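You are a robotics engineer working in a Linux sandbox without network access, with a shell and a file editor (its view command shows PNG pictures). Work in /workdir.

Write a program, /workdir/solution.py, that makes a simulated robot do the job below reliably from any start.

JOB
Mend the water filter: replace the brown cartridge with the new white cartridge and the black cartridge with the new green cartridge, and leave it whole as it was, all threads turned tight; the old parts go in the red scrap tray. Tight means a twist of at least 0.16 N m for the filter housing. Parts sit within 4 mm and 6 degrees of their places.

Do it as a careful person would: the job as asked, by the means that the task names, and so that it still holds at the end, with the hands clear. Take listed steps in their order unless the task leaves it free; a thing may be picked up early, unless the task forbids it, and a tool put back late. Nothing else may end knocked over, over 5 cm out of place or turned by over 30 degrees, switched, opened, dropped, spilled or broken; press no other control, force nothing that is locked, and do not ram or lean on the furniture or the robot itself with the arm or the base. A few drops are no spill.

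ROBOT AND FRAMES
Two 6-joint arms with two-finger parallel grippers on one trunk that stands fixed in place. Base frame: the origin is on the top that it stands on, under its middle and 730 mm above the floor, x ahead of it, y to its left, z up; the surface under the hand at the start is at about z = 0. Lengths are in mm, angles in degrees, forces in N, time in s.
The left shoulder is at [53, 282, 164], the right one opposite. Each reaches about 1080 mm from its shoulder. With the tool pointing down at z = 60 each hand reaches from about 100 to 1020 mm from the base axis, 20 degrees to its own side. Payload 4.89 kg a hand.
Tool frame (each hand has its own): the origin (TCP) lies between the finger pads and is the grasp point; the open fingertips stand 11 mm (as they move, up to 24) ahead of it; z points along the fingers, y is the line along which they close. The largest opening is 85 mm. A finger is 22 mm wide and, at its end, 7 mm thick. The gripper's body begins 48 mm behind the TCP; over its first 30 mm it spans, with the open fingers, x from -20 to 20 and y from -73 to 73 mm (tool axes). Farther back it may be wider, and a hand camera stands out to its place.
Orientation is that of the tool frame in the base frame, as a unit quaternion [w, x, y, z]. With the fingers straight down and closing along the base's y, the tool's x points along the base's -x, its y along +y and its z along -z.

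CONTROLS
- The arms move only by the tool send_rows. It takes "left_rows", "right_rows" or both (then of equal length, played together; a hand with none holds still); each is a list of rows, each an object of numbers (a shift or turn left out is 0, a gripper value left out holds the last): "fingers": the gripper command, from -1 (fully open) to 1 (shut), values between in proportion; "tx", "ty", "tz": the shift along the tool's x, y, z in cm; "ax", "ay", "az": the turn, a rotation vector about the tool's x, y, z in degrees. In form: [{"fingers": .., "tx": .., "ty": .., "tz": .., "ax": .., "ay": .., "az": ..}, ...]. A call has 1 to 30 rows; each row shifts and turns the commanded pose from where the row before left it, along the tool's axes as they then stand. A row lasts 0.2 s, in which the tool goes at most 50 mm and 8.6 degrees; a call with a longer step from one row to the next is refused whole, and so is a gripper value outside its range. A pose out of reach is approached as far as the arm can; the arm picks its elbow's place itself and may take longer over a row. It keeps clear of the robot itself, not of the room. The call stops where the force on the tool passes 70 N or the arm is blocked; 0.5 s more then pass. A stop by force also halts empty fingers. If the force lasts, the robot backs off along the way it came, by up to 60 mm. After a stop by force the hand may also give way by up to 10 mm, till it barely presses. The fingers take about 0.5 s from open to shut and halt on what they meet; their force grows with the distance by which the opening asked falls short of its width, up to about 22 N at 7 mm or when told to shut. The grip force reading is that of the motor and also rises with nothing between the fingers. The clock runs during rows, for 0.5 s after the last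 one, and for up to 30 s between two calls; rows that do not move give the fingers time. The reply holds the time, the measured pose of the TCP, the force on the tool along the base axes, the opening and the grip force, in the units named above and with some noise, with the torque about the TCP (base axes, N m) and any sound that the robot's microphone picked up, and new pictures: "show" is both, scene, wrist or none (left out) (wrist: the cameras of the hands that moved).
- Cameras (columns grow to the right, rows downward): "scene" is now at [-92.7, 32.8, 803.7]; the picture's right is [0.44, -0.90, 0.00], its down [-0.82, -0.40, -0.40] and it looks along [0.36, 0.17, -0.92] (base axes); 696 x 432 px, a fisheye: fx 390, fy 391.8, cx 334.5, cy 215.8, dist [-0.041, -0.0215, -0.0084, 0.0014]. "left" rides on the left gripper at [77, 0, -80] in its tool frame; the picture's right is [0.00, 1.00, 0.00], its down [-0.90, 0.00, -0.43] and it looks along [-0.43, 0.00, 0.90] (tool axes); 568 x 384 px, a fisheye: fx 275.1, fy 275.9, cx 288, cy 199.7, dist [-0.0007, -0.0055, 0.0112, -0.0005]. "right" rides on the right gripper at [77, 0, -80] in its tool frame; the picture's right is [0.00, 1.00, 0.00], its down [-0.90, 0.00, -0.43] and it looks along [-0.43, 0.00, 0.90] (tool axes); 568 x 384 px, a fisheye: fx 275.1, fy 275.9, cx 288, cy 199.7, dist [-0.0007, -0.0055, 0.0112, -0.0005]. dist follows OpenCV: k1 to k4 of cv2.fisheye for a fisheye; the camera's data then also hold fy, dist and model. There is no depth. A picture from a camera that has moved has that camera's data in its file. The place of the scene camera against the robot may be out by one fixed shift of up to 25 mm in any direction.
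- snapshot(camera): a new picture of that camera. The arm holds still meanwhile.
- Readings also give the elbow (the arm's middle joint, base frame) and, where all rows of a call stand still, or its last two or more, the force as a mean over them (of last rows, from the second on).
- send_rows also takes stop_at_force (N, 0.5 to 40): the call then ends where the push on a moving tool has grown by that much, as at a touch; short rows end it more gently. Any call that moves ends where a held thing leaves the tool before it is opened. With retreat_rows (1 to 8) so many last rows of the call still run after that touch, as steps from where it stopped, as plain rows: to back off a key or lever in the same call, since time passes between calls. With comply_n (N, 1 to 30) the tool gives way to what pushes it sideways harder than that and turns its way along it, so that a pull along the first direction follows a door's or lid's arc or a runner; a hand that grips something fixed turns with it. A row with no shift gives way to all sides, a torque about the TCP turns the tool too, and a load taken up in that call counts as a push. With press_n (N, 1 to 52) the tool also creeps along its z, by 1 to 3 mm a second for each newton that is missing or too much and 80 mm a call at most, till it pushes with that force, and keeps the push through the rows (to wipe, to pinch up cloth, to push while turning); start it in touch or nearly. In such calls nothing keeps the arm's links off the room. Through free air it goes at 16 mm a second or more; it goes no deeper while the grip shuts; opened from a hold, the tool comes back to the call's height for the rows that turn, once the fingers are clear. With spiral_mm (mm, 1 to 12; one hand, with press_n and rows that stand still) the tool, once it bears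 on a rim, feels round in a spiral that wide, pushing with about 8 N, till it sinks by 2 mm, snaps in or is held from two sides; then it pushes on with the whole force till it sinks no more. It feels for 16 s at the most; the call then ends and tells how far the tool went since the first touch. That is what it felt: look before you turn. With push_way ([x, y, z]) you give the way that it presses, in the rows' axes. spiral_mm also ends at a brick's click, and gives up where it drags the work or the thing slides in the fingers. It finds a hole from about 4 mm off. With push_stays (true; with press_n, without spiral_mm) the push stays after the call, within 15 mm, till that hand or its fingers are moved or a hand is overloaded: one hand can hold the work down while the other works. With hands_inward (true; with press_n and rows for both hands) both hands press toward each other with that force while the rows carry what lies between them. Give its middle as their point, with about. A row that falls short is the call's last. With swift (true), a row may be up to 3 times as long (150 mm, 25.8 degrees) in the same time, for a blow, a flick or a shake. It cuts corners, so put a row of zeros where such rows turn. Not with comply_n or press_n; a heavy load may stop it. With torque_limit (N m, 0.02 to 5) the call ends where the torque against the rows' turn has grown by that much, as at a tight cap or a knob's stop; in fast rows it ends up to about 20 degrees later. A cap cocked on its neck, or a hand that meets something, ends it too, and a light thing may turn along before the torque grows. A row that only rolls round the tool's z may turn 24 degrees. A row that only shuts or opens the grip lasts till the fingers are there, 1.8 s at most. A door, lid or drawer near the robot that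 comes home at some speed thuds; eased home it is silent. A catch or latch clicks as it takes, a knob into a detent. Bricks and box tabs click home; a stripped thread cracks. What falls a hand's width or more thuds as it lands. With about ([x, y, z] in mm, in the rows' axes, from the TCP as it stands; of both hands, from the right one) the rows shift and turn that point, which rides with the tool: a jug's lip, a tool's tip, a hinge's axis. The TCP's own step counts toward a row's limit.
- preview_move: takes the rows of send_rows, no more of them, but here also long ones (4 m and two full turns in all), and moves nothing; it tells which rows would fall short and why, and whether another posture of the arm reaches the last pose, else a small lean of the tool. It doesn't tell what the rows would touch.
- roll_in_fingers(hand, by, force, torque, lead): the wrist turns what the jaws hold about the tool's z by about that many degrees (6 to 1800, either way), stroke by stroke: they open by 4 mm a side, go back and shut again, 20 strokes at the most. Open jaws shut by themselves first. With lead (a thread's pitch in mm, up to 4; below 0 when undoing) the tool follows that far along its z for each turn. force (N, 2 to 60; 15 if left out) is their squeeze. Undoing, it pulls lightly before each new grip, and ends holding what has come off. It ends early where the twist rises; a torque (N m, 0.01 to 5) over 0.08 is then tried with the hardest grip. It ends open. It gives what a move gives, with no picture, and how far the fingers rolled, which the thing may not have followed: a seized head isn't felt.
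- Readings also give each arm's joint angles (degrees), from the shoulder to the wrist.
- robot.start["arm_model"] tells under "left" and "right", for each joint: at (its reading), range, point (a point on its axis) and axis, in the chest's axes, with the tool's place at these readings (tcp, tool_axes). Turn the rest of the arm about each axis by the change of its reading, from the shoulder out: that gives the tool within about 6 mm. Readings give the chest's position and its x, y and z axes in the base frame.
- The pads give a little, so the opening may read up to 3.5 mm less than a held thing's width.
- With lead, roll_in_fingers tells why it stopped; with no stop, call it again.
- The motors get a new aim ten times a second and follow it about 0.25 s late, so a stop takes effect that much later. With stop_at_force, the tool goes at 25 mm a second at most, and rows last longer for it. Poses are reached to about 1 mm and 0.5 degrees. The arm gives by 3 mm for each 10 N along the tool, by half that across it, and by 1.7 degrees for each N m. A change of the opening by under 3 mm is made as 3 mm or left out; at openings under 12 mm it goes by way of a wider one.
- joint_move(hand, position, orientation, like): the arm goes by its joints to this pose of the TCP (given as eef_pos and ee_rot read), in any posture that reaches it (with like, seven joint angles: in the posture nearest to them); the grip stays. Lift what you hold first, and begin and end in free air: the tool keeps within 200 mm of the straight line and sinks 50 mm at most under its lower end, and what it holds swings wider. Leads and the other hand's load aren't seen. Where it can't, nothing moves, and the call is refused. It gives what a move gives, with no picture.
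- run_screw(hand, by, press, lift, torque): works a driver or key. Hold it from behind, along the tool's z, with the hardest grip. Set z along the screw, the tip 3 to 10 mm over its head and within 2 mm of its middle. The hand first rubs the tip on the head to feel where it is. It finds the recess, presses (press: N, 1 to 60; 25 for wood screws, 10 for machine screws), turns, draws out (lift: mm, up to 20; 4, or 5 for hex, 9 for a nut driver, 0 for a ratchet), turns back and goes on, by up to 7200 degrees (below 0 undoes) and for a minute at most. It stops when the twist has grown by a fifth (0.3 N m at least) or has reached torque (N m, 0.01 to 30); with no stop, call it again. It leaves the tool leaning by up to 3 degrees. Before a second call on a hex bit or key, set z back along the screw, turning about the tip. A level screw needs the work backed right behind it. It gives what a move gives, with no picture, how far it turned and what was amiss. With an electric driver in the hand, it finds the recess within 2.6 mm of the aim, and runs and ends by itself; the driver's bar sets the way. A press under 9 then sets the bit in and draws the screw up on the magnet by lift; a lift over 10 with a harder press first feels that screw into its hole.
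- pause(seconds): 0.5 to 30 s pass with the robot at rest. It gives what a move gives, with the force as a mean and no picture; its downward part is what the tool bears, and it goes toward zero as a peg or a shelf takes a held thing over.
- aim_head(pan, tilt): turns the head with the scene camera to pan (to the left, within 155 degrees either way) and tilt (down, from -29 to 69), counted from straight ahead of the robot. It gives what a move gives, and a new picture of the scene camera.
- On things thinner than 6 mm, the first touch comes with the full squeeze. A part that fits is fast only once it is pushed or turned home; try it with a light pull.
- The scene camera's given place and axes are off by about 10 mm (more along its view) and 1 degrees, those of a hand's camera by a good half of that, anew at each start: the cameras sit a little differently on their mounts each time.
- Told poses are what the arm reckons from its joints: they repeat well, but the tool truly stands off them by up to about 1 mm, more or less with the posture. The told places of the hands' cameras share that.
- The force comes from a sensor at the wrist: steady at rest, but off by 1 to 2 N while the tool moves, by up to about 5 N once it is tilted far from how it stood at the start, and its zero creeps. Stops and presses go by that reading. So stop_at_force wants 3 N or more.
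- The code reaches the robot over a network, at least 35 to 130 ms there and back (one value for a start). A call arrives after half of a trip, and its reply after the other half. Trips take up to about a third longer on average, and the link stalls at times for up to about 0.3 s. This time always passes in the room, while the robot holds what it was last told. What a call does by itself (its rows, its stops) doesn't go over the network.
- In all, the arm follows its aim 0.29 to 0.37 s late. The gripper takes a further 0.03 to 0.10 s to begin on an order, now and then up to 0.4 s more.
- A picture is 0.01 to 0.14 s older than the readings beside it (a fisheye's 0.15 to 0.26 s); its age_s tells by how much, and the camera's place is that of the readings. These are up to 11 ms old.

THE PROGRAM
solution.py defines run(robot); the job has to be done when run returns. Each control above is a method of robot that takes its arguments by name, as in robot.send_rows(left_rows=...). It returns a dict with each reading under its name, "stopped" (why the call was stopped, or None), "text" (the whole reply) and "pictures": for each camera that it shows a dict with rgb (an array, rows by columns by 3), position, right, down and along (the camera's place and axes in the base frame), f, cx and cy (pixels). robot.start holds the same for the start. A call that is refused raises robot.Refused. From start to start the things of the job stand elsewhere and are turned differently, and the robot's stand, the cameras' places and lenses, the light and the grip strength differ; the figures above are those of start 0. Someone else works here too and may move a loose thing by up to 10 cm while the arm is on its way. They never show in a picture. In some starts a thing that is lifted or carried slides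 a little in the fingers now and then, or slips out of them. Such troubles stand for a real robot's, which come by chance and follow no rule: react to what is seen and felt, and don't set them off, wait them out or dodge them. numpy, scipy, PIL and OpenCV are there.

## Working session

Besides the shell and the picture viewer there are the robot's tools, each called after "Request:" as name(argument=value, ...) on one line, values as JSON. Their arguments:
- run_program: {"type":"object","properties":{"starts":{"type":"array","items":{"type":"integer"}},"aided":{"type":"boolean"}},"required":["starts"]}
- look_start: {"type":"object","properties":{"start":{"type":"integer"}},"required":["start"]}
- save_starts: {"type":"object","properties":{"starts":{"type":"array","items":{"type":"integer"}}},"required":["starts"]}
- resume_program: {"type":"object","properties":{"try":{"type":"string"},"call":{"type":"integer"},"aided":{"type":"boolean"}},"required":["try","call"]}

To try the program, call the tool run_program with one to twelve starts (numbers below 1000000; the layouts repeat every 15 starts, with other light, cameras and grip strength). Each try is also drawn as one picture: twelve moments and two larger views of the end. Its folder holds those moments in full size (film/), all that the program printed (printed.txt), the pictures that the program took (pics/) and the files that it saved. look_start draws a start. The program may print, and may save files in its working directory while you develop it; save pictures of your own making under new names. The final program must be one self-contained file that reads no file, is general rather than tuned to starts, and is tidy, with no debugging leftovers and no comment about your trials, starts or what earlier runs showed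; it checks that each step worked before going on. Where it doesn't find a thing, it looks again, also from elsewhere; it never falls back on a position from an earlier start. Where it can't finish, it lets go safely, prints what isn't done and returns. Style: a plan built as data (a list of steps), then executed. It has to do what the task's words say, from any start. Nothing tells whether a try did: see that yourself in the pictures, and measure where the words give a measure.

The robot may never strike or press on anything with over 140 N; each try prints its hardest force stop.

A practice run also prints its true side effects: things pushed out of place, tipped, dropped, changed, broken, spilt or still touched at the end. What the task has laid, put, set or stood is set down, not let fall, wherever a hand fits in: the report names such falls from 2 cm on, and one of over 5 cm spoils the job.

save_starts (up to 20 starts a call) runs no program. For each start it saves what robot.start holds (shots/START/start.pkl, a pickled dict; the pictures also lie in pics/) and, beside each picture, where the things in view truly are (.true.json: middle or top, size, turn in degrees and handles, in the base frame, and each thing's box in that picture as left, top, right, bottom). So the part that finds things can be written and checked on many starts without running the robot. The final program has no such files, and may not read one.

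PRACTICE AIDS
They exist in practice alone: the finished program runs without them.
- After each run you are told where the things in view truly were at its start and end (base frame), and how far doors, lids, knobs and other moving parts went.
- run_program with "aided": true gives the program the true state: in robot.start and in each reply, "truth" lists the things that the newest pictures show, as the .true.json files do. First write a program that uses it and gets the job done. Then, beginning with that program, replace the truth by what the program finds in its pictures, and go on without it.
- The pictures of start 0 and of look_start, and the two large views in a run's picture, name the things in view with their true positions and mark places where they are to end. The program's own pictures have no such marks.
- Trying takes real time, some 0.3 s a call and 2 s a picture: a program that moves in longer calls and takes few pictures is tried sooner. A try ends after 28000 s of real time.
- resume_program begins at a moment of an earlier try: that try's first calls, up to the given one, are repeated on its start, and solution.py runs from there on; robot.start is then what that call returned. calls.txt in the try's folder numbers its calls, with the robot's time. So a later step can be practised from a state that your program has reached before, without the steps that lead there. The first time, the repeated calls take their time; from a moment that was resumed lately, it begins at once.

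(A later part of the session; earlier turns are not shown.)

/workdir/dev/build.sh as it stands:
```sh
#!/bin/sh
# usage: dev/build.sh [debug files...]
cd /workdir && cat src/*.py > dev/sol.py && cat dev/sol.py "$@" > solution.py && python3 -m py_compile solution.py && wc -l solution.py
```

```bash
cd /workdir/runs; grep -n -B9 -A12 "slipped" 028_start119/log.txt | cut -c1-190 | head -70; for s in 028_start1*; do echo $s $(grep -A1 "GRIP housing" $s/log.txt | grep -o " w [0-9.]*" | tr -d 'w' | tr '\n' ' '); done
```

```text
191-  GRIP housing 1 43.0
192-    > t216.8 1  [ 517.6 -308.8  145.1 -240.2    0.4] F [ 0.2 -0.5 -0.1] T -0.010 w 42.8  
193-  LIFT housing 1
194-    > t218.3 4  [ 517.6 -308.7  172.8 -240.2    0.4] F [ 0.8 -0.1 -1.8] T -0.030 w 42.8  
195-    > t219.4 picture [ 517.7 -308.7  172.8 -240.2    0.4]
196-    track_held housing 1 None n83 s0.83 (still n81 s0.83) [ 518.  -308.5  102.7] d [0. 0. 0.]  lean 0.0 rise -36.0
197-  SET_DOWN housing 1 Goal
198-    TRAVEL [ 474.4 -154.8  304.1  120.     0.4]
199-      > t221.1 9  [ 433.2 -296.6  182.3 -240.2    0.4] F [ 0.7 -0.8  0.6] T -0.010 w 0.0 stopped in row 5 : the held thing left the tool 
200:    !! travel Setback the housing 1 slipped out of the fingers
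201:  !! set_down Setback the housing 1 slipped out of the fingers
202-  BACK_OFF
203-    RELEASE
204-      > t223.5 1  [ 433.2 -296.7  182.2 -240.2    0.2] F [ 0.5 -0.7  0.3] T 0.000 w 63.5  
205-    > t225.0 4  [ 431.9 -296.6  229.8 -240.3    0.4] F [ 0.3 -0.7 -0.6] T -0.020 w 63.5  
206-  FIND housing 1
207-    > t226.1 picture [ 431.9 -296.6  229.6 -240.3    0.3]
208-    search View housing 1 -> True cpu 0.5
209-  best_grasp housing 1 Goal -> ([ 480.3 -302.1  144.5  120.     0. ], 43.0) cpu 0.0
210-  APPROACH housing 1 [ 480.3 -302.1  144.5  120.     0. ] 43.0
211-    > t227.6 1  [ 431.9 -296.6  229.6 -240.3    0.3] F [ 0.2 -0.5 -0.7] T -0.020 w 63.5  
212-    TRAVEL [ 480.3 -302.1  199.5  120.     0. ]
213-      > t229.6 1 {'stop_at_force': 4.0} [ 481.1 -301.9  199.7 -239.7    0.3] F [ 0.3 -0.7 -0.3] T 0.000 w 63.5  
--
354-    track filter True n223 s0.87 [473.6 -64.9  12. ] d [-0.3  0.1  0. ]  yaw 0.3
355-    confirm housing 2 True n97 s0.79 [473.5 -64.9 116.7] d [-1.   0.   0.1]  lean 0.0 rise 5.7
356-  GRIP housing 2 43.0
357-    > t406.2 1  [ 474.   -65.6  186.4 -110.    -0. ] F [ 0.6 -3.5  0.2] T -0.010 w 42.8  
358-  > t410.9 19  [ 473.5  -65.3  190.2 -189.8    0. ] F [-0.6 -0.6 -1.2] T -0.010 w 42.8  
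359-  PULLS_FREE
360-    > t414.4 8 {'stop_at_force': 5} [ 473.5  -65.2  198.5 -189.8    0.2] F [ 0.3 -0.1 -1.8] T -0.030 w 42.8  
361-  LIFT housing 2
362-    > t417.3 15  [ 473.1  -65.7  247.6 -189.8    0.3] F [ 0.2 -0.7 -0.2] T -0.030 w 0.0 stopped in row 7 : the held thing left the tool 
363:  !! lift Setback the housing 2 slipped out of the fingers
364-  BACK_OFF
365-    RELEASE
366-      > t419.7 1  [ 473.1  -65.5  248.  -189.8    0.3] F [ 0.4 -0.6 -0.1] T -0.030 w 63.5  
367-  FIND housing 2
368-    > t421.8 picture [ 473.1  -65.5  248.  -189.8    0.3]
369-    search View housing 2 -> True cpu 0.0
370-  REACH_KNOB housing 2 -110.0
371-    APPROACH housing 2 [ 474.5  -64.6  188.8 -110.     0. ] 43.0
372-      > t422.7 1  [ 473.1  -65.5  248.  -189.8    0.3] F [ 0.2 -0.6 -0.1] T -0.030 w 63.5  
373-      TRAVEL [ 474.5  -64.6  243.8 -110.     0. ]
374-        > t429.4 30  [473.3 -65.7 244.1 -50.9  -0.4] F [ 0.   0.3 -0.1] T -0.020 w 63.5  
375-        > t431.7 8  [ 473.3  -65.8  243.8 -110.    -0.1] F [ 0.7 -0.8 -0.7] T -0.020 w 63.5  
028_start110 42.5 42.8 42.2 42.2 42.5 42.2 42.8 42.5 42.8 42.5 42.5 42.5 42.5 42.8
028_start111 42.5 42.9 42.5 42.5 42.5 42.0 42.9 42.5 42.9 42.5 42.5 42.0 42.0 42.9
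028_start112 42.3 42.9 42.3 42.9 42.9 42.9 41.5 42.3 42.9 42.3 42.3 42.3 42.3 42.9
028_start113 42.3 42.8 42.8 42.8 41.7 42.8 42.8 42.3 42.8 42.8 42.8 41.7 42.8 42.8
028_start114 42.2 42.9 42.2 41.9 42.2 41.9 42.9 42.2 42.9 42.2 42.2 42.2 41.9 42.9
028_start115 42.4 42.8 42.8 42.4 42.8 42.4 42.0 42.4 42.8 42.8 42.8 41.6 42.8 42.8
028_start116 42.5 42.8 42.5 42.5 42.5 41.9 42.8 41.9 42.8 42.5 41.9 42.5 42.5 42.8
028_start117 42.4 42.9 41.9 42.9 42.4 41.6 42.9 41.6 42.9 42.4 42.9 42.4 42.9 42.9 42.9 41.6
028_start118 42.5 42.8 42.5 42.8 42.8 42.8 41.5 42.5 42.8 42.0 42.8 42.8 42.8 41.5
028_start119 42.5 42.8 42.8 42.8 41.9 42.8 41.6 42.8 42.5 42.8 42.8 41.9 41.9 42.8 41.6 42.8
028_start120 42.4 42.9 42.4 41.9 42.4 41.9 42.9 42.4 42.9 42.4 42.4 42.4 42.4 42.9
028_start121 42.4 42.9 42.4 42.4 42.4 42.4 42.9 42.4 42.9 42.1 42.9 42.9 42.9 41.6
```

```bash
cd /workdir/runs; for s in 028_start1*; do echo $s $(awk '/PULL_UP/{p=1} p&&/RELEASE/{print last; p=0} p&&/ T /{match($0,/T -?[0-9.]+/); last=substr($0,RSTART+2,RLENGTH-2)}' $s/log.txt | tr '\n' ' ') "| maxF" $(grep -o "F \[[^]]*\]" $s/log.txt | tr -d 'F[]' | awk '{f=sqrt($1*$1+$2*$2+$3*$3); if(f>m)m=f} END{print m}') $(tail -1 $s/log.txt); done; grep -A14 "PULL_UP" 028_start119/log.txt | cut -c1-150 | head -40
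```

```text
028_start110 0.290 0.260 | maxF 8.56096 END cpu 28
028_start111 0.260 0.240 | maxF 4.9 END cpu 39
028_start112 0.260 0.290 | maxF 5.77235 END cpu 33
028_start113 0.270 0.240 | maxF 4.13401 END cpu 32
028_start114 0.290 0.290 | maxF 8.04487 END cpu 28
028_start115 0.260 0.260 | maxF 4.86415 END cpu 37
028_start116 0.270 0.250 | maxF 5.77841 END cpu 31
028_start117 0.220 0.240 | maxF 6.17576 END cpu 29
028_start118 0.200 0.220 | maxF 5.76975 END cpu 27
028_start119 0.240 0.270 | maxF 6.81909 END cpu 30
028_start120 0.270 0.290 | maxF 6.005 END cpu 29
028_start121 0.290 0.270 | maxF 5.60268 END cpu 28
PULL_UP housing 1 -0.0
  > t333.4 1  [ 474.2 -155.2  181.6   28.4    0.1] F [ 0.3 -0.5 -0.1] T 0.150 w 42.8  
  > t334.5 2  [ 474.2 -155.2  181.6   28.4    0.1] F [-0.1 -0.4  0. ] T 0.150 w 42.8  
  > t335.6 2  [ 474.2 -155.2  181.6   28.2    0.1] F [ 0.3 -0.5  0. ] T 0.130 w 42.8  
  > t336.6 1  [ 474.2 -155.2  181.6   26.3    0.1] F [ 0.2 -0.3  0.3] T 0.160 w 42.8  
  > t337.6 2  [ 474.2 -155.2  181.6   26.3    0.1] F [ 0.4 -0.3  0.6] T 0.150 w 42.8  
  > t338.8 2  [ 474.2 -155.2  181.6   26.3    0.1] F [ 0.2 -0.2  0.4] T 0.160 w 42.8  
  > t339.7 1  [ 474.2 -155.2  181.6   24.5    0.1] F [ 1.  -0.3 -0.1] T 0.180 w 42.8  
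  > t340.8 2  [ 474.2 -155.2  181.6   24.4    0.1] F [ 1.  -0.3 -0.1] T 0.190 w 42.8  
  > t341.9 2  [ 474.2 -155.2  181.6   24.4    0.1] F [ 1.1 -0.4  0. ] T 0.180 w 42.8  
  > t342.8 1  [ 474.2 -155.2  181.5   22.3    0.1] F [ 0.8 -0.9 -0.3] T 0.200 w 42.8  
  > t343.9 2  [ 474.2 -155.2  181.5   22.1    0.1] F [ 0.4 -0.7 -0.8] T 0.200 w 42.8  
  > t345.0 2  [ 474.2 -155.2  181.5   22.1    0.1] F [ 0.7 -0.7 -0.5] T 0.180 w 42.8  
  > t345.9 1  [ 474.2 -155.2  181.5   20.5    0.1] F [ 0.7 -0.8 -0.2] T 0.220 w 42.8  
  > t347.0 2  [ 474.2 -155.2  181.5   20.5    0.1] F [ 0.8 -0.7 -0.3] T 0.210 w 42.8  
--
PULL_UP housing 2 -0.0
  > t705.6 1  [474.2 -64.9 180.7  27.8   0.1] F [-0.1 -0.6 -0.5] T 0.160 w 42.8  
  > t706.7 2  [474.2 -64.9 180.7  27.8   0.1] F [-0.3 -0.3 -0.2] T 0.150 w 42.8  
  > t707.8 2  [474.2 -64.9 180.7  27.8   0.1] F [-0.1 -0.4 -0.3] T 0.140 w 42.8  
  > t708.7 1  [474.2 -65.  180.7  25.9   0.1] F [ 0.1 -0.1 -0.2] T 0.180 w 42.8  
  > t709.8 2  [474.2 -65.  180.7  25.9   0.1] F [-0.1 -0.1 -0.2] T 0.170 w 42.8  
  > t711.0 2  [474.2 -65.  180.7  25.9   0.1] F [-0.2 -0.1 -0.1] T 0.160 w 42.8  
  > t711.9 1  [474.2 -65.  180.6  23.7   0.1] F [ 0.1 -0.4 -0.3] T 0.200 w 42.8  
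  > t713.0 2  [474.2 -65.  180.6  23.5   0.1] F [ 0.5 -0.5 -0.2] T 0.200 w 42.8  
  > t714.1 2  [474.2 -65.  180.6  23.5   0.1] F [ 0.1 -0.5 -0.3] T 0.180 w 42.8  
  > t715.0 1  [474.2 -65.  180.6  22.    0.1] F [ 0.4 -0.7 -0.2] T 0.210 w 42.8  
  > t716.1 2  [474.2 -65.  180.6  22.    0.1] F [ 0.2 -0.7 -0.4] T 0.200 w 42.8  
  > t717.2 2  [474.2 -65.  180.6  22.    0.1] F [ 0.3 -0.6 -0.3] T 0.200 w 42.8  
  > t718.1 1  [474.2 -65.  180.6  19.8   0.1] F [ 0.2 -0.4 -0.5] T 0.250 w 42.8  
  > t719.2 2  [474.2 -65.  180.6  19.8   0.1] F [ 0.  -0.7 -0.5] T 0.230 w 42.8  
```

View /workdir/runs/028_start119/film.png

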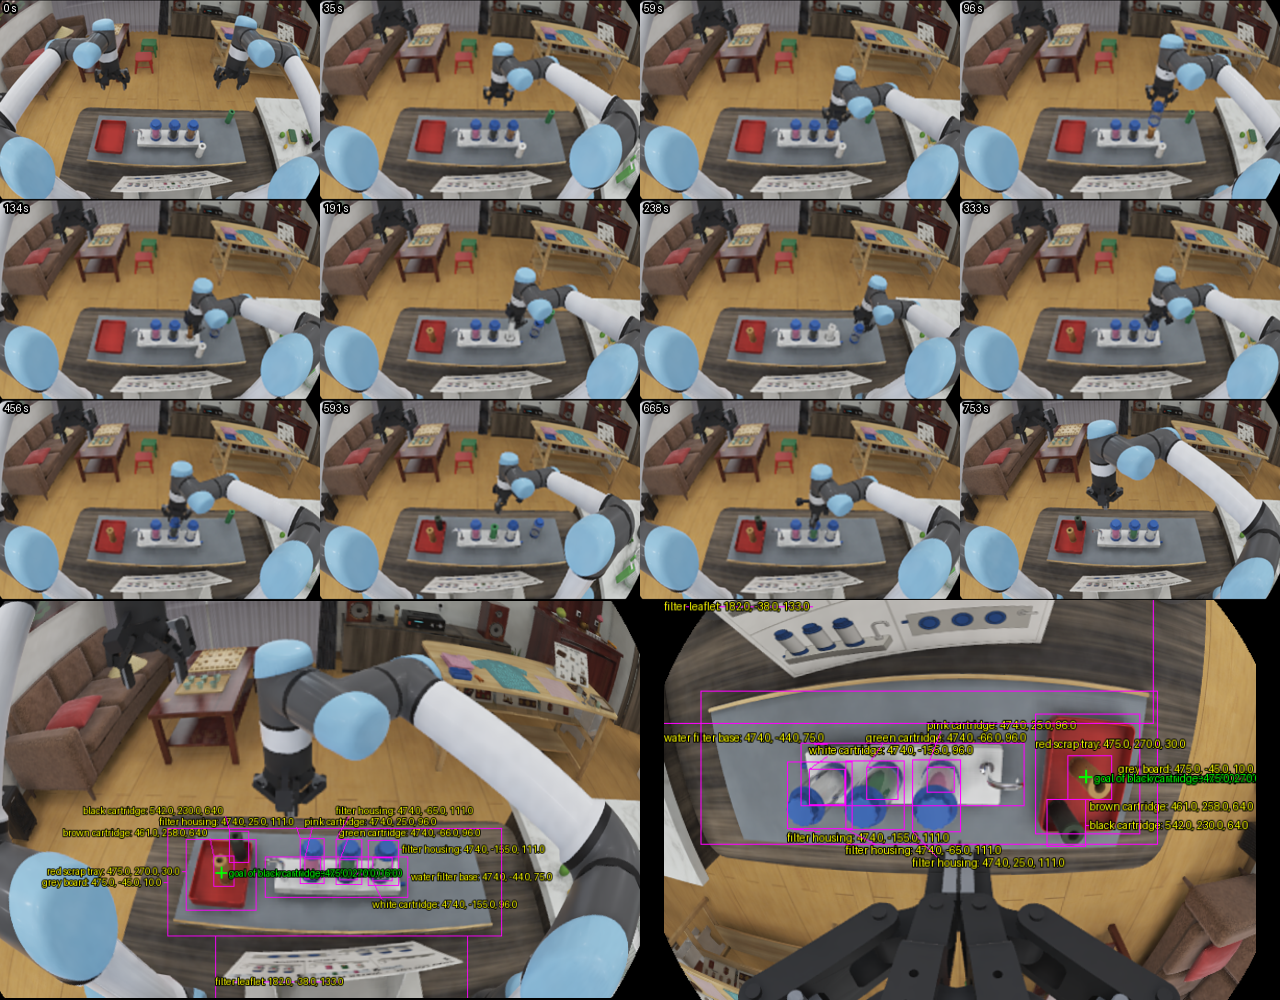

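```bash
cd /workdir/runs; grep -E "=====|track filter|GRIP housing|PULLS_FREE|RUN_DOWN|PULL_UP|LOWER" 028_start112/log.txt | sed 's/True n[0-9]* s[0-9.]*//' | cut -c1-110 | head -75
```

```text
===== move the left arm out of the way t 0.0 cpu 0
===== survey the table t 6.1 cpu 0
===== unscrew the housing of the brown cartridge and stand it by t 33.4 cpu 4
      track filter  [474.7 -64.6  12. ] d [-0.1  0.   0. ]  yaw -0.0
      track filter  [474.7 -64.8  12. ] d [ 0.  -0.2  0. ]  yaw -0.0
  GRIP housing 1 43.0
    track filter  [474.5 -64.7  12. ] d [-0.3  0.1  0. ]  yaw -0.1
  GRIP housing 1 43.0
    track filter  [474.1 -64.7  12. ] d [-0.4  0.   0. ]  yaw -0.2
  GRIP housing 1 43.0
  PULLS_FREE
    LOWER [ 376.8 -157.9  145.3  165.    -0.1] 25.0 ()
===== put the brown cartridge in the scrap tray t 119.0 cpu 6
    track filter  [474.  -64.7  12. ] d [-0.1  0.   0. ]  yaw -0.1
    track filter  [474.1 -64.5  12. ] d [0.1 0.2 0. ]  yaw -0.2
    LOWER [460.2 256.7  96.  120.    0. ] 25.0 ()
===== fit the white cartridge t 158.2 cpu 9
    track filter  [474.1 -64.9  12. ] d [-0.  -0.4  0. ]  yaw -0.2
    LOWER [ 473.4 -155.   126.9 -135.    30. ] 6 ((2.5, 0), (-2.5, 0), (0, 2.5), (0, -2.5))
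===== put the housing over the white cartridge t 223.1 cpu 18
  GRIP housing 1 43.0
    track filter  [474.2 -64.   12. ] d [0.2 0.8 0. ]  yaw -0.2
    track filter  [474.4 -64.8  12. ] d [ 0.2 -0.7  0. ]  yaw -0.3
    LOWER [ 473.1 -154.6  188.5  -90.     0. ] 3.5 ((2.5, 0), (-2.5, 0), (0, 2.5), (0, -2.5))
  track filter  [474.  -65.1  12. ] d [-0.4 -0.3  0. ]  yaw -0.4
===== tighten the housing of the white cartridge t 268.1 cpu 20
    track filter  [473.8 -64.9  12. ] d [-0.3  0.1  0. ]  yaw -0.4
    track filter  [473.7 -65.   12. ] d [-0.  -0.1  0. ]  yaw -0.3
GRIP housing 1 43.0
RUN_DOWN housing 1
  track filter  [473.4 -65.3  12. ] d [-0.3 -0.3  0. ]  yaw -0.4
GRIP housing 1 43.0
RUN_DOWN housing 1
  track filter  [473. -65.  12.] d [-0.4  0.3  0. ]  yaw -0.4
GRIP housing 1 43.0
RUN_DOWN housing 1
PULL_UP housing 1 0.0
track filter  [473.3 -65.2  12. ] d [ 0.2 -0.2  0. ]  yaw -0.4
===== unscrew the housing of the black cartridge and stand it by t 363.9 cpu 23
      track filter  [473.3 -65.2  12. ] d [ 0.1 -0.   0. ]  yaw -0.5
      track filter  [473.4 -65.3  12. ] d [ 0.  -0.1  0. ]  yaw -0.5
  GRIP housing 2 43.0
    track filter  [473.5 -65.3  12. ] d [0.2 0.1 0. ]  yaw -0.5
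  GRIP housing 2 43.0
    track filter  [473.2 -65.5  12. ] d [-0.3 -0.2  0. ]  yaw -0.5
  GRIP housing 2 43.0
  PULLS_FREE
    LOWER [ 515.6 -284.1  144.9  150.     0.1] 25.0 ()
===== put the black cartridge in the scrap tray t 443.7 cpu 25
    track filter  [473.3 -65.1  12. ] d [0.1 0.4 0. ]  yaw -0.4
    track filter  [473.4 -65.1  12. ] d [0. 0. 0.]  yaw -0.4
    LOWER [541.  229.   95.  135.   14.8] 25.0 ()
===== fit the green cartridge t 487.7 cpu 28
    track filter  [473.2 -65.3  12. ] d [-0.2 -0.2  0. ]  yaw -0.5
    LOWER [472.7 -65.2 127.1 120.    0.4] 6 ((2.5, 0), (-2.5, 0), (0, 2.5), (0, -2.5))
  track filter  [473.4 -65.4  12. ] d [ 0.3 -0.1  0. ]  yaw -0.5
===== put the housing over the green cartridge t 532.9 cpu 30
  GRIP housing 2 43.0
    track filter  [473.4 -65.5  12. ] d [-0.  -0.2  0. ]  yaw -0.5
    track filter  [473.3 -65.4  12. ] d [-0.1  0.1  0. ]  yaw -0.6
    LOWER [473.8 -65.2 189.  120.   -0.1] 3.5 ((2.5, 0), (-2.5, 0), (0, 2.5), (0, -2.5))
  track filter  [473.  -65.5  12. ] d [-0.3 -0.1  0. ]  yaw -0.6
===== tighten the housing of the green cartridge t 580.5 cpu 31
    track filter  [473.  -65.1  12. ] d [-0.   0.4  0. ]  yaw -0.6
    track filter  [472.9 -65.2  12. ] d [-0.1 -0.1  0. ]  yaw -0.6
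GRIP housing 2 43.0
RUN_DOWN housing 2
  track filter  [472.6 -65.4  12. ] d [-0.3 -0.3  0. ]  yaw -0.6
GRIP housing 2 43.0
RUN_DOWN housing 2
  track filter  [472.7 -65.4  12. ] d [0.1 0.  0. ]  yaw -0.7
GRIP housing 2 43.0
RUN_DOWN housing 2
PULL_UP housing 2 0.0
track filter  [472.8 -65.3  12. ] d [0.1 0.1 0. ]  yaw -0.7
```

```bash
cd /workdir; cat dev/x_drops.py; cp -r src src_bak_028
```

```text
# ---- staged random drops (not part of the final program)
_rng = np.random.default_rng()
_D = {"left": None, "n": 0}
_grip = Worker.grip
def _xgrip(self, piece, width):
    _grip(self, piece, width)
    _D["left"] = _rng.uniform(12, 420) if _rng.random() < 0.5 and not piece.fallen and _D["n"] < 4 and _D.get("last") is not piece else None
Worker.grip = _xgrip
_follow = Arm.follow
def _xfollow(self, poses, **o):
    job = _S.get("job")
    if job is None or job.held is None or _D["left"] is None: return _follow(self, poses, **o)
    run = np.cumsum(norm(np.diff(np.vstack([self.pose, poses])[:, :3], axis=0), axis=1))
    if run[-1] < _D["left"] or len(poses) > 28:
        _D["left"] -= run[-1]; return _follow(self, poses, **o)
    k = int(np.searchsorted(run, _D["left"])); _D["left"] = None; _D["n"] += 1; _D["last"] = job.held
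    P = poses[:k + 2]; rows = rows_through(self.aim, tool_frame(P))
    for r in rows[k:]: r["fingers"] = 1 - 2 * (job.width + 14) / WIDEST
    _log("######## drop", job.held.name, "foot", carried(tool_frame(poses[k]) @ job.in_hand, (0, 0, 0)))
    self.send(rows); self.locate(np.vstack([self.pose, P])); self.rest(); self.rest()
    return False
Arm.follow = _xfollow
_search = Scene.search
def _xsearch(self, view, thing):
    r = _search(self, view, thing)
    if isinstance(thing, Piece) or thing.name == "leaflet":
        n = {"leaflet": "filter leaflet"}.get(thing.name, "filter housing" if thing in self.housings else thing.name)
        T = [(t["centre"], t["tilt"]) for t in _S["reply"].get("truth") or [] if t["name"] == n and (n != "filter housing" or abs(t["centre"][2] - 111) > 1)]
        _log("   @@", r and (thing.middle, round(getattr(thing, "lean", 0))), "truth", T)
    return r
Scene.search = _xsearch
```

```bash
cd /workdir; dev/build.sh dev/debug.py dev/x_drops.py
```

```text
1804 solution.py
```

Request:
run_program(starts=[70,71,72,73,74,76,78,81,83,84], aided=true)

```text
start 70: the program ran to its end; ended at 787 s after 493 calls; force stops 0; side effects: none; picture: runs/029_start70/film.png
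truly, at the start (base frame, mm): white cartridge middle [435.0, -245.0, 60.0], turned 93.0 degrees; green cartridge middle [438.0, -183.0, 60.0], turned -15.0 degrees; pink cartridge middle [475.0, 125.0, 96.0], turned 90.0 degrees; filter housing middle [475.0, -55.0, 111.0], turned 90.0 degrees; filter housing middle [475.0, 35.0, 111.0], turned 90.0 degrees; filter housing middle [475.0, 125.0, 111.0], turned 90.0 degrees; brown cartridge middle [475.0, -55.0, 96.0], turned 90.0 degrees; black cartridge middle [475.0, 35.0, 96.0], turned 90.0 degrees; purifier scrap top [475.0, 370.0, 16.0], turned 90.0 degrees; red scrap tray middle [475.0, 370.0, 30.0], turned 90.0 degrees; water filter base middle [475.0, 56.0, 75.0], turned 90.0 degrees
truly, at the end (base frame, mm): white cartridge middle [472.0, -57.0, 96.0], turned 108.0 degrees; green cartridge middle [473.0, 35.0, 96.0], turned -1.0 degrees; pink cartridge middle [474.0, 124.0, 96.0], turned 89.0 degrees; filter housing middle [472.0, -56.0, 111.0], turned -149.0 degrees; filter housing middle [473.0, 34.0, 111.0], turned 122.0 degrees; filter housing middle [474.0, 124.0, 111.0], turned 89.0 degrees; brown cartridge middle [434.0, 355.0, 64.0], turned 50.0 degrees; black cartridge middle [409.0, 414.0, 64.0], turned -75.0 degrees; purifier scrap top [475.0, 370.0, 16.0], turned 90.0 degrees; water filter base middle [473.0, 56.0, 75.0], turned 89.0 degrees; filter leaflet middle [174.0, -16.0, 133.0], turned 85.0 degrees; grey board middle [475.0, 55.0, 10.0], turned 90.0 degrees
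Trying again: the brown cartridge slipped out of the fingers
Trying again: the white cartridge slipped out of the fingers
Trying again: the housing 1 slipped out of the fingers
Trying again: the housing 2 slipped out of the fingers
The filter is mended.

start 71: the program ran to its end; ended at 697 s after 331 calls; force stops 0; side effects: purifier housing1 on the floor; picture: runs/029_start71/film.png
truly, at the start (base frame, mm): white cartridge middle [608.0, -323.0, 60.0], turned 166.0 degrees; green cartridge middle [462.0, -192.0, 60.0], turned 125.0 degrees; pink cartridge middle [475.0, 125.0, 96.0], turned 90.0 degrees; filter housing middle [475.0, -55.0, 111.0], turned 90.0 degrees; filter housing middle [475.0, 35.0, 111.0], turned 90.0 degrees; filter housing middle [475.0, 125.0, 111.0], turned 90.0 degrees; brown cartridge middle [475.0, -55.0, 96.0], turned 90.0 degrees; black cartridge middle [475.0, 35.0, 96.0], turned 90.0 degrees; purifier scrap top [475.0, 370.0, 16.0], turned 90.0 degrees; water filter base middle [475.0, 56.0, 75.0], turned 90.0 degrees; grey board middle [475.0, 55.0, 10.0], turned 90.0 degrees; red scrap tray middle [475.0, 370.0, 30.0], turned 90.0 degrees; filter leaflet middle [186.0, -31.0, 133.0], turned 87.0 degrees
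truly, at the end (base frame, mm): white cartridge middle [475.0, -56.0, 96.0], turned -134.0 degrees; green cartridge middle [462.0, -192.0, 60.0], turned 125.0 degrees; pink cartridge middle [475.0, 125.0, 96.0], turned 90.0 degrees; filter housing middle [474.0, -55.0, 111.0], turned -155.0 degrees; filter housing middle [1373.0, -43.0, -701.0], turned -91.0 degrees; filter housing middle [475.0, 125.0, 111.0], turned 90.0 degrees; brown cartridge middle [434.0, 355.0, 64.0], turned 16.0 degrees; black cartridge middle [475.0, 35.0, 96.0], turned 90.0 degrees; purifier scrap top [475.0, 370.0, 16.0], turned 90.0 degrees; water filter base middle [475.0, 56.0, 75.0], turned 90.0 degrees; filter leaflet middle [184.0, -30.0, 133.0], turned 87.0 degrees; grey board middle [475.0, 55.0, 10.0], turned 90.0 degrees
Trying again: the housing 1 slipped out of the fingers
Trying again: the housing 2 slipped out of the fingers
Could not unscrew the housing of the black cartridge and stand it by: not to be seen: housing 2.
Not done: unscrew the housing of the black cartridge and stand it by; put the black cartridge in the scrap tray; fit the green cartridge; put the housing over the green cartridge; tighten the housing of the green cartridge; put the leaflet back if it was slid aside; take the hand clear and look the work over.

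start 72: the program ran to its end; ended at 625 s after 339 calls; force stops 0; side effects: purifier spent2 was dropped, not set down; picture: runs/029_start72/film.png
truly, at the start (base frame, mm): white cartridge middle [514.0, -208.0, 60.0], turned 58.0 degrees; green cartridge middle [379.0, 93.0, 60.0], turned -61.0 degrees; pink cartridge middle [475.0, 125.0, 96.0], turned 90.0 degrees; filter housing middle [475.0, -55.0, 111.0], turned 90.0 degrees; filter housing middle [475.0, 35.0, 111.0], turned 90.0 degrees; filter housing middle [475.0, 125.0, 111.0], turned 90.0 degrees; brown cartridge middle [475.0, -55.0, 96.0], turned 90.0 degrees; black cartridge middle [475.0, 35.0, 96.0], turned 90.0 degrees; purifier scrap top [475.0, 370.0, 16.0], turned 90.0 degrees; red scrap tray middle [475.0, 370.0, 30.0], turned 90.0 degrees; water filter base middle [475.0, 56.0, 75.0], turned 90.0 degrees; grey board middle [475.0, 55.0, 10.0], turned 90.0 degrees; filter leaflet middle [184.0, -51.0, 133.0], turned 94.0 degrees
truly, at the end (base frame, mm): white cartridge middle [474.0, -55.0, 96.0], turned 59.0 degrees; green cartridge middle [394.0, -197.0, 60.0], turned -62.0 degrees; pink cartridge middle [475.0, 125.0, 96.0], turned 90.0 degrees; filter housing middle [475.0, -55.0, 111.0], turned -145.0 degrees; filter housing middle [544.0, -213.0, 75.0], turned -144.0 degrees; filter housing middle [475.0, 125.0, 111.0], turned 90.0 degrees; brown cartridge middle [461.0, 354.0, 64.0], turned 16.0 degrees; black cartridge middle [379.0, 117.0, 30.0], turned 36.0 degrees; purifier scrap top [475.0, 370.0, 16.0], turned 90.0 degrees; water filter base middle [475.0, 56.0, 75.0], turned 90.0 degrees; filter leaflet middle [184.0, -51.0, 133.0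], turned 94.0 degrees; grey board middle [475.0, 55.0, 10.0], turned 90.0 degrees
Trying again: the housing 1 slipped out of the fingers
Trying again: the housing 2 slipped out of the fingers
Trying again: the black cartridge slipped out of the fingers
Trying again: there was no room to take the black cartridge
Could not put the black cartridge in the scrap tray: there is no room to take the black cartridge and set it down.
Not done: put the black cartridge in the scrap tray; fit the green cartridge; put the housing over the green cartridge; tighten the housing of the green cartridge; put the leaflet back if it was slid aside; take the hand clear and look the work over.

start 73: the program ran to its end; ended at 765 s after 475 calls; force stops 0; side effects: none; picture: runs/029_start73/film.png
truly, at the start (base frame, mm): white cartridge middle [501.0, -241.0, 60.0], turned -36.0 degrees; green cartridge middle [591.0, -228.0, 60.0], turned 135.0 degrees; pink cartridge middle [475.0, 125.0, 96.0], turned 90.0 degrees; filter housing middle [475.0, -55.0, 111.0], turned 90.0 degrees; filter housing middle [475.0, 35.0, 111.0], turned 90.0 degrees; filter housing middle [475.0, 125.0, 111.0], turned 90.0 degrees; brown cartridge middle [475.0, -55.0, 96.0], turned 90.0 degrees; black cartridge middle [475.0, 35.0, 96.0], turned 90.0 degrees; purifier scrap top [475.0, 370.0, 16.0], turned 90.0 degrees; red scrap tray middle [475.0, 370.0, 30.0], turned 90.0 degrees; water filter base middle [475.0, 56.0, 75.0], turned 90.0 degrees; grey board middle [475.0, 55.0, 10.0], turned 90.0 degrees
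truly, at the end (base frame, mm): white cartridge middle [473.0, -56.0, 96.0], turned -7.0 degrees; green cartridge middle [475.0, 33.0, 96.0], turned 29.0 degrees; pink cartridge middle [475.0, 124.0, 96.0], turned 90.0 degrees; filter housing middle [474.0, -56.0, 111.0], turned 112.0 degrees; filter housing middle [474.0, 34.0, 111.0], turned -154.0 degrees; filter housing middle [475.0, 124.0, 111.0], turned 90.0 degrees; brown cartridge middle [435.0, 355.0, 64.0], turned 6.0 degrees; black cartridge middle [490.0, 329.0, 64.0], turned 147.0 degrees; purifier scrap top [475.0, 370.0, 16.0], turned 90.0 degrees; water filter base middle [475.0, 56.0, 75.0], turned 90.0 degrees; filter leaflet middle [174.0, 5.0, 133.0], turned 88.0 degrees; grey board middle [475.0, 55.0, 10.0], turned 90.0 degrees
Trying again: the housing 1 slipped out of the fingers
Trying again: the brown cartridge slipped out of the fingers
Trying again: the black cartridge slipped out of the fingers
Trying again: the green cartridge slipped out of the fingers
The filter is mended.

start 74: the program ran to its end; ended at 1006 s after 539 calls; force stops 0; side effects: none; picture: runs/029_start74/film.png
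truly, at the start (base frame, mm): white cartridge middle [386.0, -202.0, 60.0], turned -4.0 degrees; green cartridge middle [606.0, -414.0, 60.0], turned 89.0 degrees; pink cartridge middle [475.0, 25.0, 96.0], turned 90.0 degrees; filter housing middle [475.0, -155.0, 111.0], turned 90.0 degrees; filter housing middle [475.0, -65.0, 111.0], turned 90.0 degrees; filter housing middle [475.0, 25.0, 111.0], turned 90.0 degrees; brown cartridge middle [475.0, -155.0, 96.0], turned 90.0 degrees; black cartridge middle [475.0, -65.0, 96.0], turned 90.0 degrees; purifier scrap top [475.0, 270.0, 16.0], turned 90.0 degrees; red scrap tray middle [475.0, 270.0, 30.0], turned 90.0 degrees; water filter base middle [475.0, -43.0, 75.0], turned 90.0 degrees; grey board middle [475.0, -45.0, 10.0], turned 90.0 degrees
truly, at the end (base frame, mm): white cartridge middle [477.0, -155.0, 96.0], turned -1.0 degrees; green cartridge middle [476.0, -66.0, 96.0], turned 149.0 degrees; pink cartridge middle [473.0, 24.0, 96.0], turned 91.0 degrees; filter housing middle [478.0, -155.0, 111.0], turned -131.0 degrees; filter housing middle [476.0, -65.0, 111.0], turned -156.0 degrees; filter housing middle [474.0, 25.0, 111.0], turned 91.0 degrees; brown cartridge middle [435.0, 256.0, 64.0], turned 111.0 degrees; black cartridge middle [517.0, 258.0, 34.0], turned -180.0 degrees; purifier scrap top [475.0, 270.0, 16.0], turned 90.0 degrees; water filter base middle [475.0, -44.0, 75.0], turned 91.0 degrees; filter leaflet middle [181.0, -38.0, 133.0], turned 95.0 degrees; grey board middle [475.0, -45.0, 10.0], turned 90.0 degrees; red scrap tray middle [475.0, 270.0, 30.0], turned 90.0 degrees
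Trying again: the housing 1 slipped out of the fingers
Trying again: the brown cartridge slipped out of the fingers
Trying again: the white cartridge slipped out of the fingers
Trying again: the black cartridge slipped out of the fingers
The filter is mended.

start 76: the program ran to its end; ended at 674 s after 317 calls; force stops 0; side effects: purifier housing1 on the floor; picture: runs/029_start76/film.png
truly, at the start (base frame, mm): white cartridge middle [510.0, -181.0, 60.0], turned -112.0 degrees; green cartridge middle [445.0, -237.0, 60.0], turned 92.0 degrees; pink cartridge middle [475.0, 125.0, 96.0], turned 90.0 degrees; filter housing middle [475.0, -55.0, 111.0], turned 90.0 degrees; filter housing middle [475.0, 35.0, 111.0], turned 90.0 degrees; filter housing middle [475.0, 125.0, 111.0], turned 90.0 degrees; brown cartridge middle [475.0, -55.0, 96.0], turned 90.0 degrees; black cartridge middle [475.0, 35.0, 96.0], turned 90.0 degrees; purifier scrap top [475.0, 370.0, 16.0], turned 90.0 degrees; red scrap tray middle [475.0, 370.0, 30.0], turned 90.0 degrees; water filter base middle [475.0, 56.0, 75.0], turned 90.0 degrees; grey board middle [475.0, 55.0, 10.0], turned 90.0 degrees; filter leaflet middle [197.0, -82.0, 133.0], turned 90.0 degrees
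truly, at the end (base frame, mm): white cartridge middle [474.0, -56.0, 96.0], turned -112.0 degrees; green cartridge middle [445.0, -237.0, 60.0], turned 92.0 degrees; pink cartridge middle [475.0, 125.0, 96.0], turned 90.0 degrees; filter housing middle [475.0, -55.0, 111.0], turned -154.0 degrees; filter housing middle [1182.0, 273.0, -701.0], turned 75.0 degrees; filter housing middle [475.0, 125.0, 111.0], turned 90.0 degrees; brown cartridge middle [462.0, 356.0, 64.0], turned 16.0 degrees; black cartridge middle [475.0, 35.0, 96.0], turned 86.0 degrees; purifier scrap top [475.0, 370.0, 16.0], turned 90.0 degrees; filter leaflet middle [197.0, -82.0, 133.0], turned 90.0 degrees; water filter base middle [475.0, 56.0, 75.0], turned 90.0 degrees; grey board middle [475.0, 55.0, 10.0], turned 90.0 degrees
truly, parts that move: herb spinner crank turns from 0 (shut) to 360 (open) degrees: -0 at the start, -0 to -0 on the way, -0 at the end
Trying again: the housing 1 slipped out of the fingers
Trying again: the housing 2 slipped out of the fingers
Could not unscrew the housing of the black cartridge and stand it by: not to be seen: housing 2.
Not done: unscrew the housing of the black cartridge and stand it by; put the black cartridge in the scrap tray; fit the green cartridge; put the housing over the green cartridge; tighten the housing of the green cartridge; put the leaflet back if it was slid aside; take the hand clear and look the work over.

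start 78: the program ran to its end; ended at 856 s after 483 calls; force stops 0; side effects: none; picture: runs/029_start78/film.png
truly, at the start (base frame, mm): white cartridge middle [616.0, -319.0, 60.0], turned 36.0 degrees; green cartridge middle [380.0, -140.0, 60.0], turned 139.0 degrees; pink cartridge middle [475.0, 25.0, 96.0], turned 90.0 degrees; filter housing middle [475.0, -155.0, 111.0], turned 90.0 degrees; filter housing middle [475.0, -65.0, 111.0], turned 90.0 degrees; filter housing middle [475.0, 25.0, 111.0], turned 90.0 degrees; brown cartridge middle [475.0, -155.0, 96.0], turned 90.0 degrees; black cartridge middle [475.0, -65.0, 96.0], turned 90.0 degrees; purifier scrap top [475.0, 270.0, 16.0], turned 90.0 degrees; water filter base middle [475.0, -44.0, 75.0], turned 90.0 degrees; grey board middle [475.0, -45.0, 10.0], turned 90.0 degrees; red scrap tray middle [475.0, 270.0, 30.0], turned 90.0 degrees; filter leaflet middle [184.0, -44.0, 133.0], turned 90.0 degrees
truly, at the end (base frame, mm): white cartridge middle [474.0, -156.0, 96.0], turned 95.0 degrees; green cartridge middle [474.0, -66.0, 96.0], turned 75.0 degrees; pink cartridge middle [475.0, 24.0, 96.0], turned 90.0 degrees; filter housing middle [473.0, -156.0, 111.0], turned 125.0 degrees; filter housing middle [474.0, -66.0, 111.0], turned -161.0 degrees; filter housing middle [475.0, 24.0, 111.0], turned 90.0 degrees; brown cartridge middle [514.0, 256.0, 64.0], turned 81.0 degrees; black cartridge middle [408.0, 231.0, 64.0], turned 88.0 degrees; purifier scrap top [475.0, 270.0, 16.0], turned 90.0 degrees; water filter base middle [474.0, -45.0, 75.0], turned 90.0 degrees; filter leaflet middle [183.0, -42.0, 133.0], turned 89.0 degrees; grey board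 middle [475.0, -45.0, 10.0], turned 90.0 degrees; red scrap tray middle [475.0, 270.0, 30.0], turned 90.0 degrees
Trying again: the housing 1 slipped out of the fingers
Trying again: the brown cartridge slipped out of the fingers
Trying again: the hand was stopped on its way
Trying again: the black cartridge slipped out of the fingers
Trying again: the green cartridge slipped out of the fingers
The filter is mended.

start 81: the program ran to its end; ended at 554 s after 294 calls; force stops 0; side effects: none; picture: runs/029_start81/film.png
truly, at the start (base frame, mm): white cartridge middle [516.0, -449.0, 60.0], turned -37.0 degrees; green cartridge middle [612.0, -255.0, 60.0], turned -143.0 degrees; pink cartridge middle [475.0, 25.0, 96.0], turned 90.0 degrees; filter housing middle [475.0, -155.0, 111.0], turned 90.0 degrees; filter housing middle [475.0, -65.0, 111.0], turned 90.0 degrees; filter housing middle [475.0, 25.0, 111.0], turned 90.0 degrees; brown cartridge middle [475.0, -155.0, 96.0], turned 90.0 degrees; black cartridge middle [475.0, -65.0, 96.0], turned 90.0 degrees; purifier scrap top [475.0, 270.0, 16.0], turned 90.0 degrees; water filter base middle [475.0, -44.0, 75.0], turned 90.0 degrees; filter leaflet middle [175.0, -78.0, 133.0], turned 87.0 degrees; grey board middle [475.0, -45.0, 10.0], turned 90.0 degrees; red scrap tray middle [475.0, 270.0, 30.0], turned 90.0 degrees
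truly, at the end (base frame, mm): white cartridge middle [473.0, -156.0, 96.0], turned -155.0 degrees; green cartridge middle [612.0, -255.0, 60.0], turned -143.0 degrees; pink cartridge middle [474.0, 25.0, 96.0], turned 90.0 degrees; filter housing middle [473.0, -155.0, 111.0], turned -166.0 degrees; filter housing middle [387.0, -94.0, 40.0], turned 171.0 degrees; filter housing middle [474.0, 25.0, 111.0], turned 90.0 degrees; brown cartridge middle [463.0, 257.0, 64.0], turned 80.0 degrees; black cartridge middle [473.0, -65.0, 96.0], turned 89.0 degrees; purifier scrap top [475.0, 270.0, 16.0], turned 90.0 degrees; water filter base middle [474.0, -43.0, 75.0], turned 90.0 degrees; grey board middle [475.0, -45.0, 10.0], turned 90.0 degrees; filter leaflet middle [168.0, -74.0, 133.0], turned 86.0 degrees
Trying again: the brown cartridge slipped out of the fingers
Trying again: the housing 1 slipped out of the fingers
Trying again: the housing 2 slipped out of the fingers
Could not unscrew the housing of the black cartridge and stand it by: there is no room to take the housing 2 and set it down.
Not done: unscrew the housing of the black cartridge and stand it by; put the black cartridge in the scrap tray; fit the green cartridge; put the housing over the green cartridge; tighten the housing of the green cartridge; put the leaflet back if it was slid aside; take the hand clear and look the work over.

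start 83: the program ran to its end; ended at 1225 s after 594 calls; force stops 0; side effects: none; picture: runs/029_start83/film.png
truly, at the start (base frame, mm): white cartridge middle [579.0, -297.0, 60.0], turned -145.0 degrees; green cartridge middle [571.0, -33.0, 60.0], turned -9.0 degrees; pink cartridge middle [475.0, 25.0, 96.0], turned 90.0 degrees; filter housing middle [475.0, -155.0, 111.0], turned 90.0 degrees; filter housing middle [475.0, -65.0, 111.0], turned 90.0 degrees; filter housing middle [475.0, 25.0, 111.0], turned 90.0 degrees; brown cartridge middle [475.0, -155.0, 96.0], turned 90.0 degrees; black cartridge middle [475.0, -65.0, 96.0], turned 90.0 degrees; purifier scrap top [475.0, 270.0, 16.0], turned 90.0 degrees; red scrap tray middle [475.0, 270.0, 30.0], turned 90.0 degrees; water filter base middle [475.0, -43.0, 75.0], turned 90.0 degrees; grey board middle [475.0, -45.0, 10.0], turned 90.0 degrees
truly, at the end (base frame, mm): white cartridge middle [473.0, -155.0, 96.0], turned 6.0 degrees; green cartridge middle [473.0, -65.0, 96.0], turned -39.0 degrees; pink cartridge middle [474.0, 25.0, 96.0], turned 90.0 degrees; filter housing middle [473.0, -155.0, 111.0], turned -167.0 degrees; filter housing middle [473.0, -65.0, 111.0], turned 159.0 degrees; filter housing middle [474.0, 25.0, 111.0], turned 90.0 degrees; brown cartridge middle [462.0, 257.0, 64.0], turned 89.0 degrees; black cartridge middle [543.0, 230.0, 64.0], turned 113.0 degrees; purifier scrap top [475.0, 271.0, 16.0], turned 90.0 degrees; water filter base middle [473.0, -43.0, 75.0], turned 90.0 degrees; filter leaflet middle [187.0, -33.0, 133.0], turned 91.0 degrees; grey board middle [475.0, -44.0, 10.0], turned 90.0 degrees; red scrap tray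 middle [475.0, 271.0, 30.0], turned 90.0 degrees
Trying again: the white cartridge slipped out of the fingers
Trying again: the housing 2 slipped out of the fingers
Trying again: the black cartridge slipped out of the fingers
Trying again: the housing 2 slipped out of the fingers
Trying again: the housing 2 is not where it was
Trying again: the housing 2 is not where it was
Trying again: the housing 2 is not where it was
Trying again: the housing 2 is not where it was
The filter is mended.

start 84: the program ran to its end; ended at 924 s after 500 calls; force stops 0; side effects: none; picture: runs/029_start84/film.png
truly, at the start (base frame, mm): white cartridge middle [534.0, -398.0, 60.0], turned -76.0 degrees; green cartridge middle [573.0, -114.0, 60.0], turned 133.0 degrees; pink cartridge middle [475.0, 75.0, 96.0], turned 90.0 degrees; filter housing middle [475.0, -105.0, 111.0], turned 90.0 degrees; filter housing middle [475.0, -15.0, 111.0], turned 90.0 degrees; filter housing middle [475.0, 75.0, 111.0], turned 90.0 degrees; brown cartridge middle [475.0, -105.0, 96.0], turned 90.0 degrees; black cartridge middle [475.0, -15.0, 96.0], turned 90.0 degrees; purifier scrap top [475.0, 320.0, 16.0], turned 90.0 degrees; red scrap tray middle [475.0, 320.0, 30.0], turned 90.0 degrees; water filter base middle [475.0, 6.0, 75.0], turned 90.0 degrees; grey board middle [475.0, 5.0, 10.0], turned 90.0 degrees
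truly, at the end (base frame, mm): white cartridge middle [474.0, -106.0, 96.0], turned 137.0 degrees; green cartridge middle [475.0, -17.0, 96.0], turned 118.0 degrees; pink cartridge middle [476.0, 73.0, 96.0], turned 89.0 degrees; filter housing middle [473.0, -107.0, 111.0], turned -162.0 degrees; filter housing middle [474.0, -17.0, 111.0], turned -174.0 degrees; filter housing middle [475.0, 73.0, 111.0], turned 89.0 degrees; brown cartridge middle [461.0, 305.0, 64.0], turned 84.0 degrees; black cartridge middle [550.0, 274.0, 64.0], turned -138.0 degrees; purifier scrap top [475.0, 320.0, 16.0], turned 90.0 degrees; water filter base middle [475.0, 5.0, 75.0], turned 89.0 degrees; filter leaflet middle [175.0, 107.0, 133.0], turned 92.0 degrees; grey board middle [475.0, 5.0, 10.0], turned 90.0 degrees
Trying again: the brown cartridge slipped out of the fingers
Trying again: the white cartridge slipped out of the fingers
Trying again: the housing 2 slipped out of the fingers
Trying again: the housing 2 does not stand where it was put
Trying again: the black cartridge slipped out of the fingers
The filter is mended.
```

```bash
cd /workdir; for s in 70 71 72 73 74 76 78 81 83 84; do echo "== $s"; awk '/######## drop/{sub(/^ +/,""); d=$0; n=0} d&&/@@/&&n==0{sub(/^ +/,""); print substr(d,15) " => " substr($0,4); n=1}' runs/029_start$s/log.txt | cut -c1-190; done
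```

```text
== 70
brown cartridge foot [344.5  45.8  89.8] => (array([343. ,  24.7,  59.5]), 0) truth [([344.0, 25.0, 60.0], 0)]
white cartridge foot [ 344.1 -145.4   69.3] => (array([ 344.9, -162.9,   59.5]), 0) truth [([346.0, -163.0, 60.0], 0)]
housing 1 foot [ 578.  -136.9  100.6] => (array([ 577.9, -153.6,   75. ]), 0) truth [([579.0, -154.0, 75.0], 0)]
housing 2 foot [473.7  34.1 141.3] => (array([473.8,  34.4, 120.1]), 0) truth [([474.0, 35.0, 119.0], 0)]
== 71
housing 1 foot [ 366.2 -182.5   97. ] => (array([ 363.6, -193.9,   75. ]), 0) truth [([365.0, -194.0, 75.0], 0)]
housing 2 foot [542.8   1.5 166.4] => False truth [([1373.0, -43.0, -701.0], 90)]
== 72
housing 1 foot [ 393.8 -205.2   46.7] => (array([ 404.6, -213.4,   75. ]), 0) truth [([405.0, -213.0, 75.0], 0)]
housing 2 foot [565.1 -99.7 104.3] => (array([564. , -85.3,  75. ]), 0) truth [([563.0, -84.0, 75.0], 0)]
black cartridge foot [371.3 206.  144. ] => (array([386.6, 134.3,  51.8]), 65) truth [([387.0, 135.0, 46.0], 69)]
== 73
housing 1 foot [457.3 -60.1 176.1] => (array([475.4, -55.2, 119.6]), 0) truth [([475.0, -55.0, 119.0], 0)]
brown cartridge foot [474.9 -55.3  97.8] => (array([475. , -54.7,  96. ]), 0) truth [([475.0, -55.0, 96.0], 0)]
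black cartridge foot [473.8  34.9  61.4] => (array([474.8,  34.8,  95.6]), 0) truth [([475.0, 35.0, 96.0], 0)]
green cartridge foot [529.1  12.6  92.1] => (array([554.3,   2.1,  59.5]), 0) truth [([554.0, 2.0, 60.0], 0)]
== 74
housing 1 foot [ 475.8 -155.7  103. ] => (array([ 474.9, -155.2,  119.1]), 0) truth [([475.0, -155.0, 119.0], 0)]
brown cartridge foot [373.7  40.2  81.1] => (array([373.8,  15.2,  59.5]), 0) truth [([373.0, 16.0, 60.0], 0)]
white cartridge foot [ 459.5 -156.6   95.1] => (array([ 365.6, -121. ,   37.6]), 92) truth [([364.0, -122.0, 34.0], 84)]
black cartridge foot [509.4 -50.6  95. ] => False truth [([590.0, -28.0, 30.0], 90)]
== 76
housing 1 foot [ 355.8 -105.5  144.8] => (array([ 354.5, -115.6,   75. ]), 0) truth [([355.0, -116.0, 75.0], 0)]
housing 2 foot [509.2  22.  174.3] => False truth [([1182.0, 273.0, -701.0], 90)]
== 78
housing 1 foot [ 457.8 -160.3  175.9] => (array([ 475.5, -156.3,  119. ]), 0) truth [([475.0, -155.0, 119.0], 0)]
brown cartridge foot [399.6  20.6 124. ] => (array([400.9,   1.7,  59.5]), 0) truth [([402.0, 3.0, 60.0], 0)]
black cartridge foot [473.2 -65.7  62.3] => (array([473.8, -66.3,  95.6]), 0) truth [([474.0, -66.0, 96.0], 0)]
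green cartridge foot [ 357.  -128.6   49.1] => (array([ 374. , -135.8,   59.5]), 0) truth [([374.0, -136.0, 60.0], 0)]
== 81
brown cartridge foot [ 458.7 -145.2   96.8] => (array([ 476. , -154.1,   95.5]), 0) truth [([474.0, -155.0, 96.0], 0)]
housing 1 foot [ 407.  -170.2  156. ] => (array([ 385.1, -175.8,   75. ]), 0) truth [([386.0, -175.0, 75.0], 0)]
housing 2 foot [424.6 -80.9 171.2] => (array([389.9, -92.5,  43.7]), 89) truth [([387.0, -94.0, 40.0], 90)]
== 83
white cartridge foot [ 580.4 -296.3   40.1] => (array([ 579.9, -295.9,   59.5]), 0) truth [([579.0, -296.0, 60.0], 0)]
housing 2 foot [ 383.7 -174.5  121.7] => (array([ 382.9, -153.8,   75. ]), 0) truth [([383.0, -155.0, 75.0], 0)]
black cartridge foot [473.5 -64.   96.6] => (array([473.8, -64.6,  97.1]), 0) truth [([474.0, -65.0, 96.0], 0)]
housing 2 foot [ 330.9 -183.1  106.7] => False truth [([324.0, -381.0, 48.0], 101)]
== 84
brown cartridge foot [ 474.1 -106.1   82.7] => (array([ 473.3, -105.8,   95.4]), 0) truth [([474.0, -105.0, 96.0], 0)]
white cartridge foot [ 442.9 -149.5   88.5] => (array([ 420.9, -214.5,   33.9]), 90) truth [([423.0, -214.0, 30.0], 90)]
housing 2 foot [428.6 -35.5 168.7] => (array([402.9, -63.2,  67.1]), 55) truth [([396.0, -64.0, 62.0], 121)]
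black cartridge foot [527.2   6.7  94.7] => (array([576.2,  19. ,  31.8]), 90) truth [([577.0, 20.0, 30.0], 90)]
```

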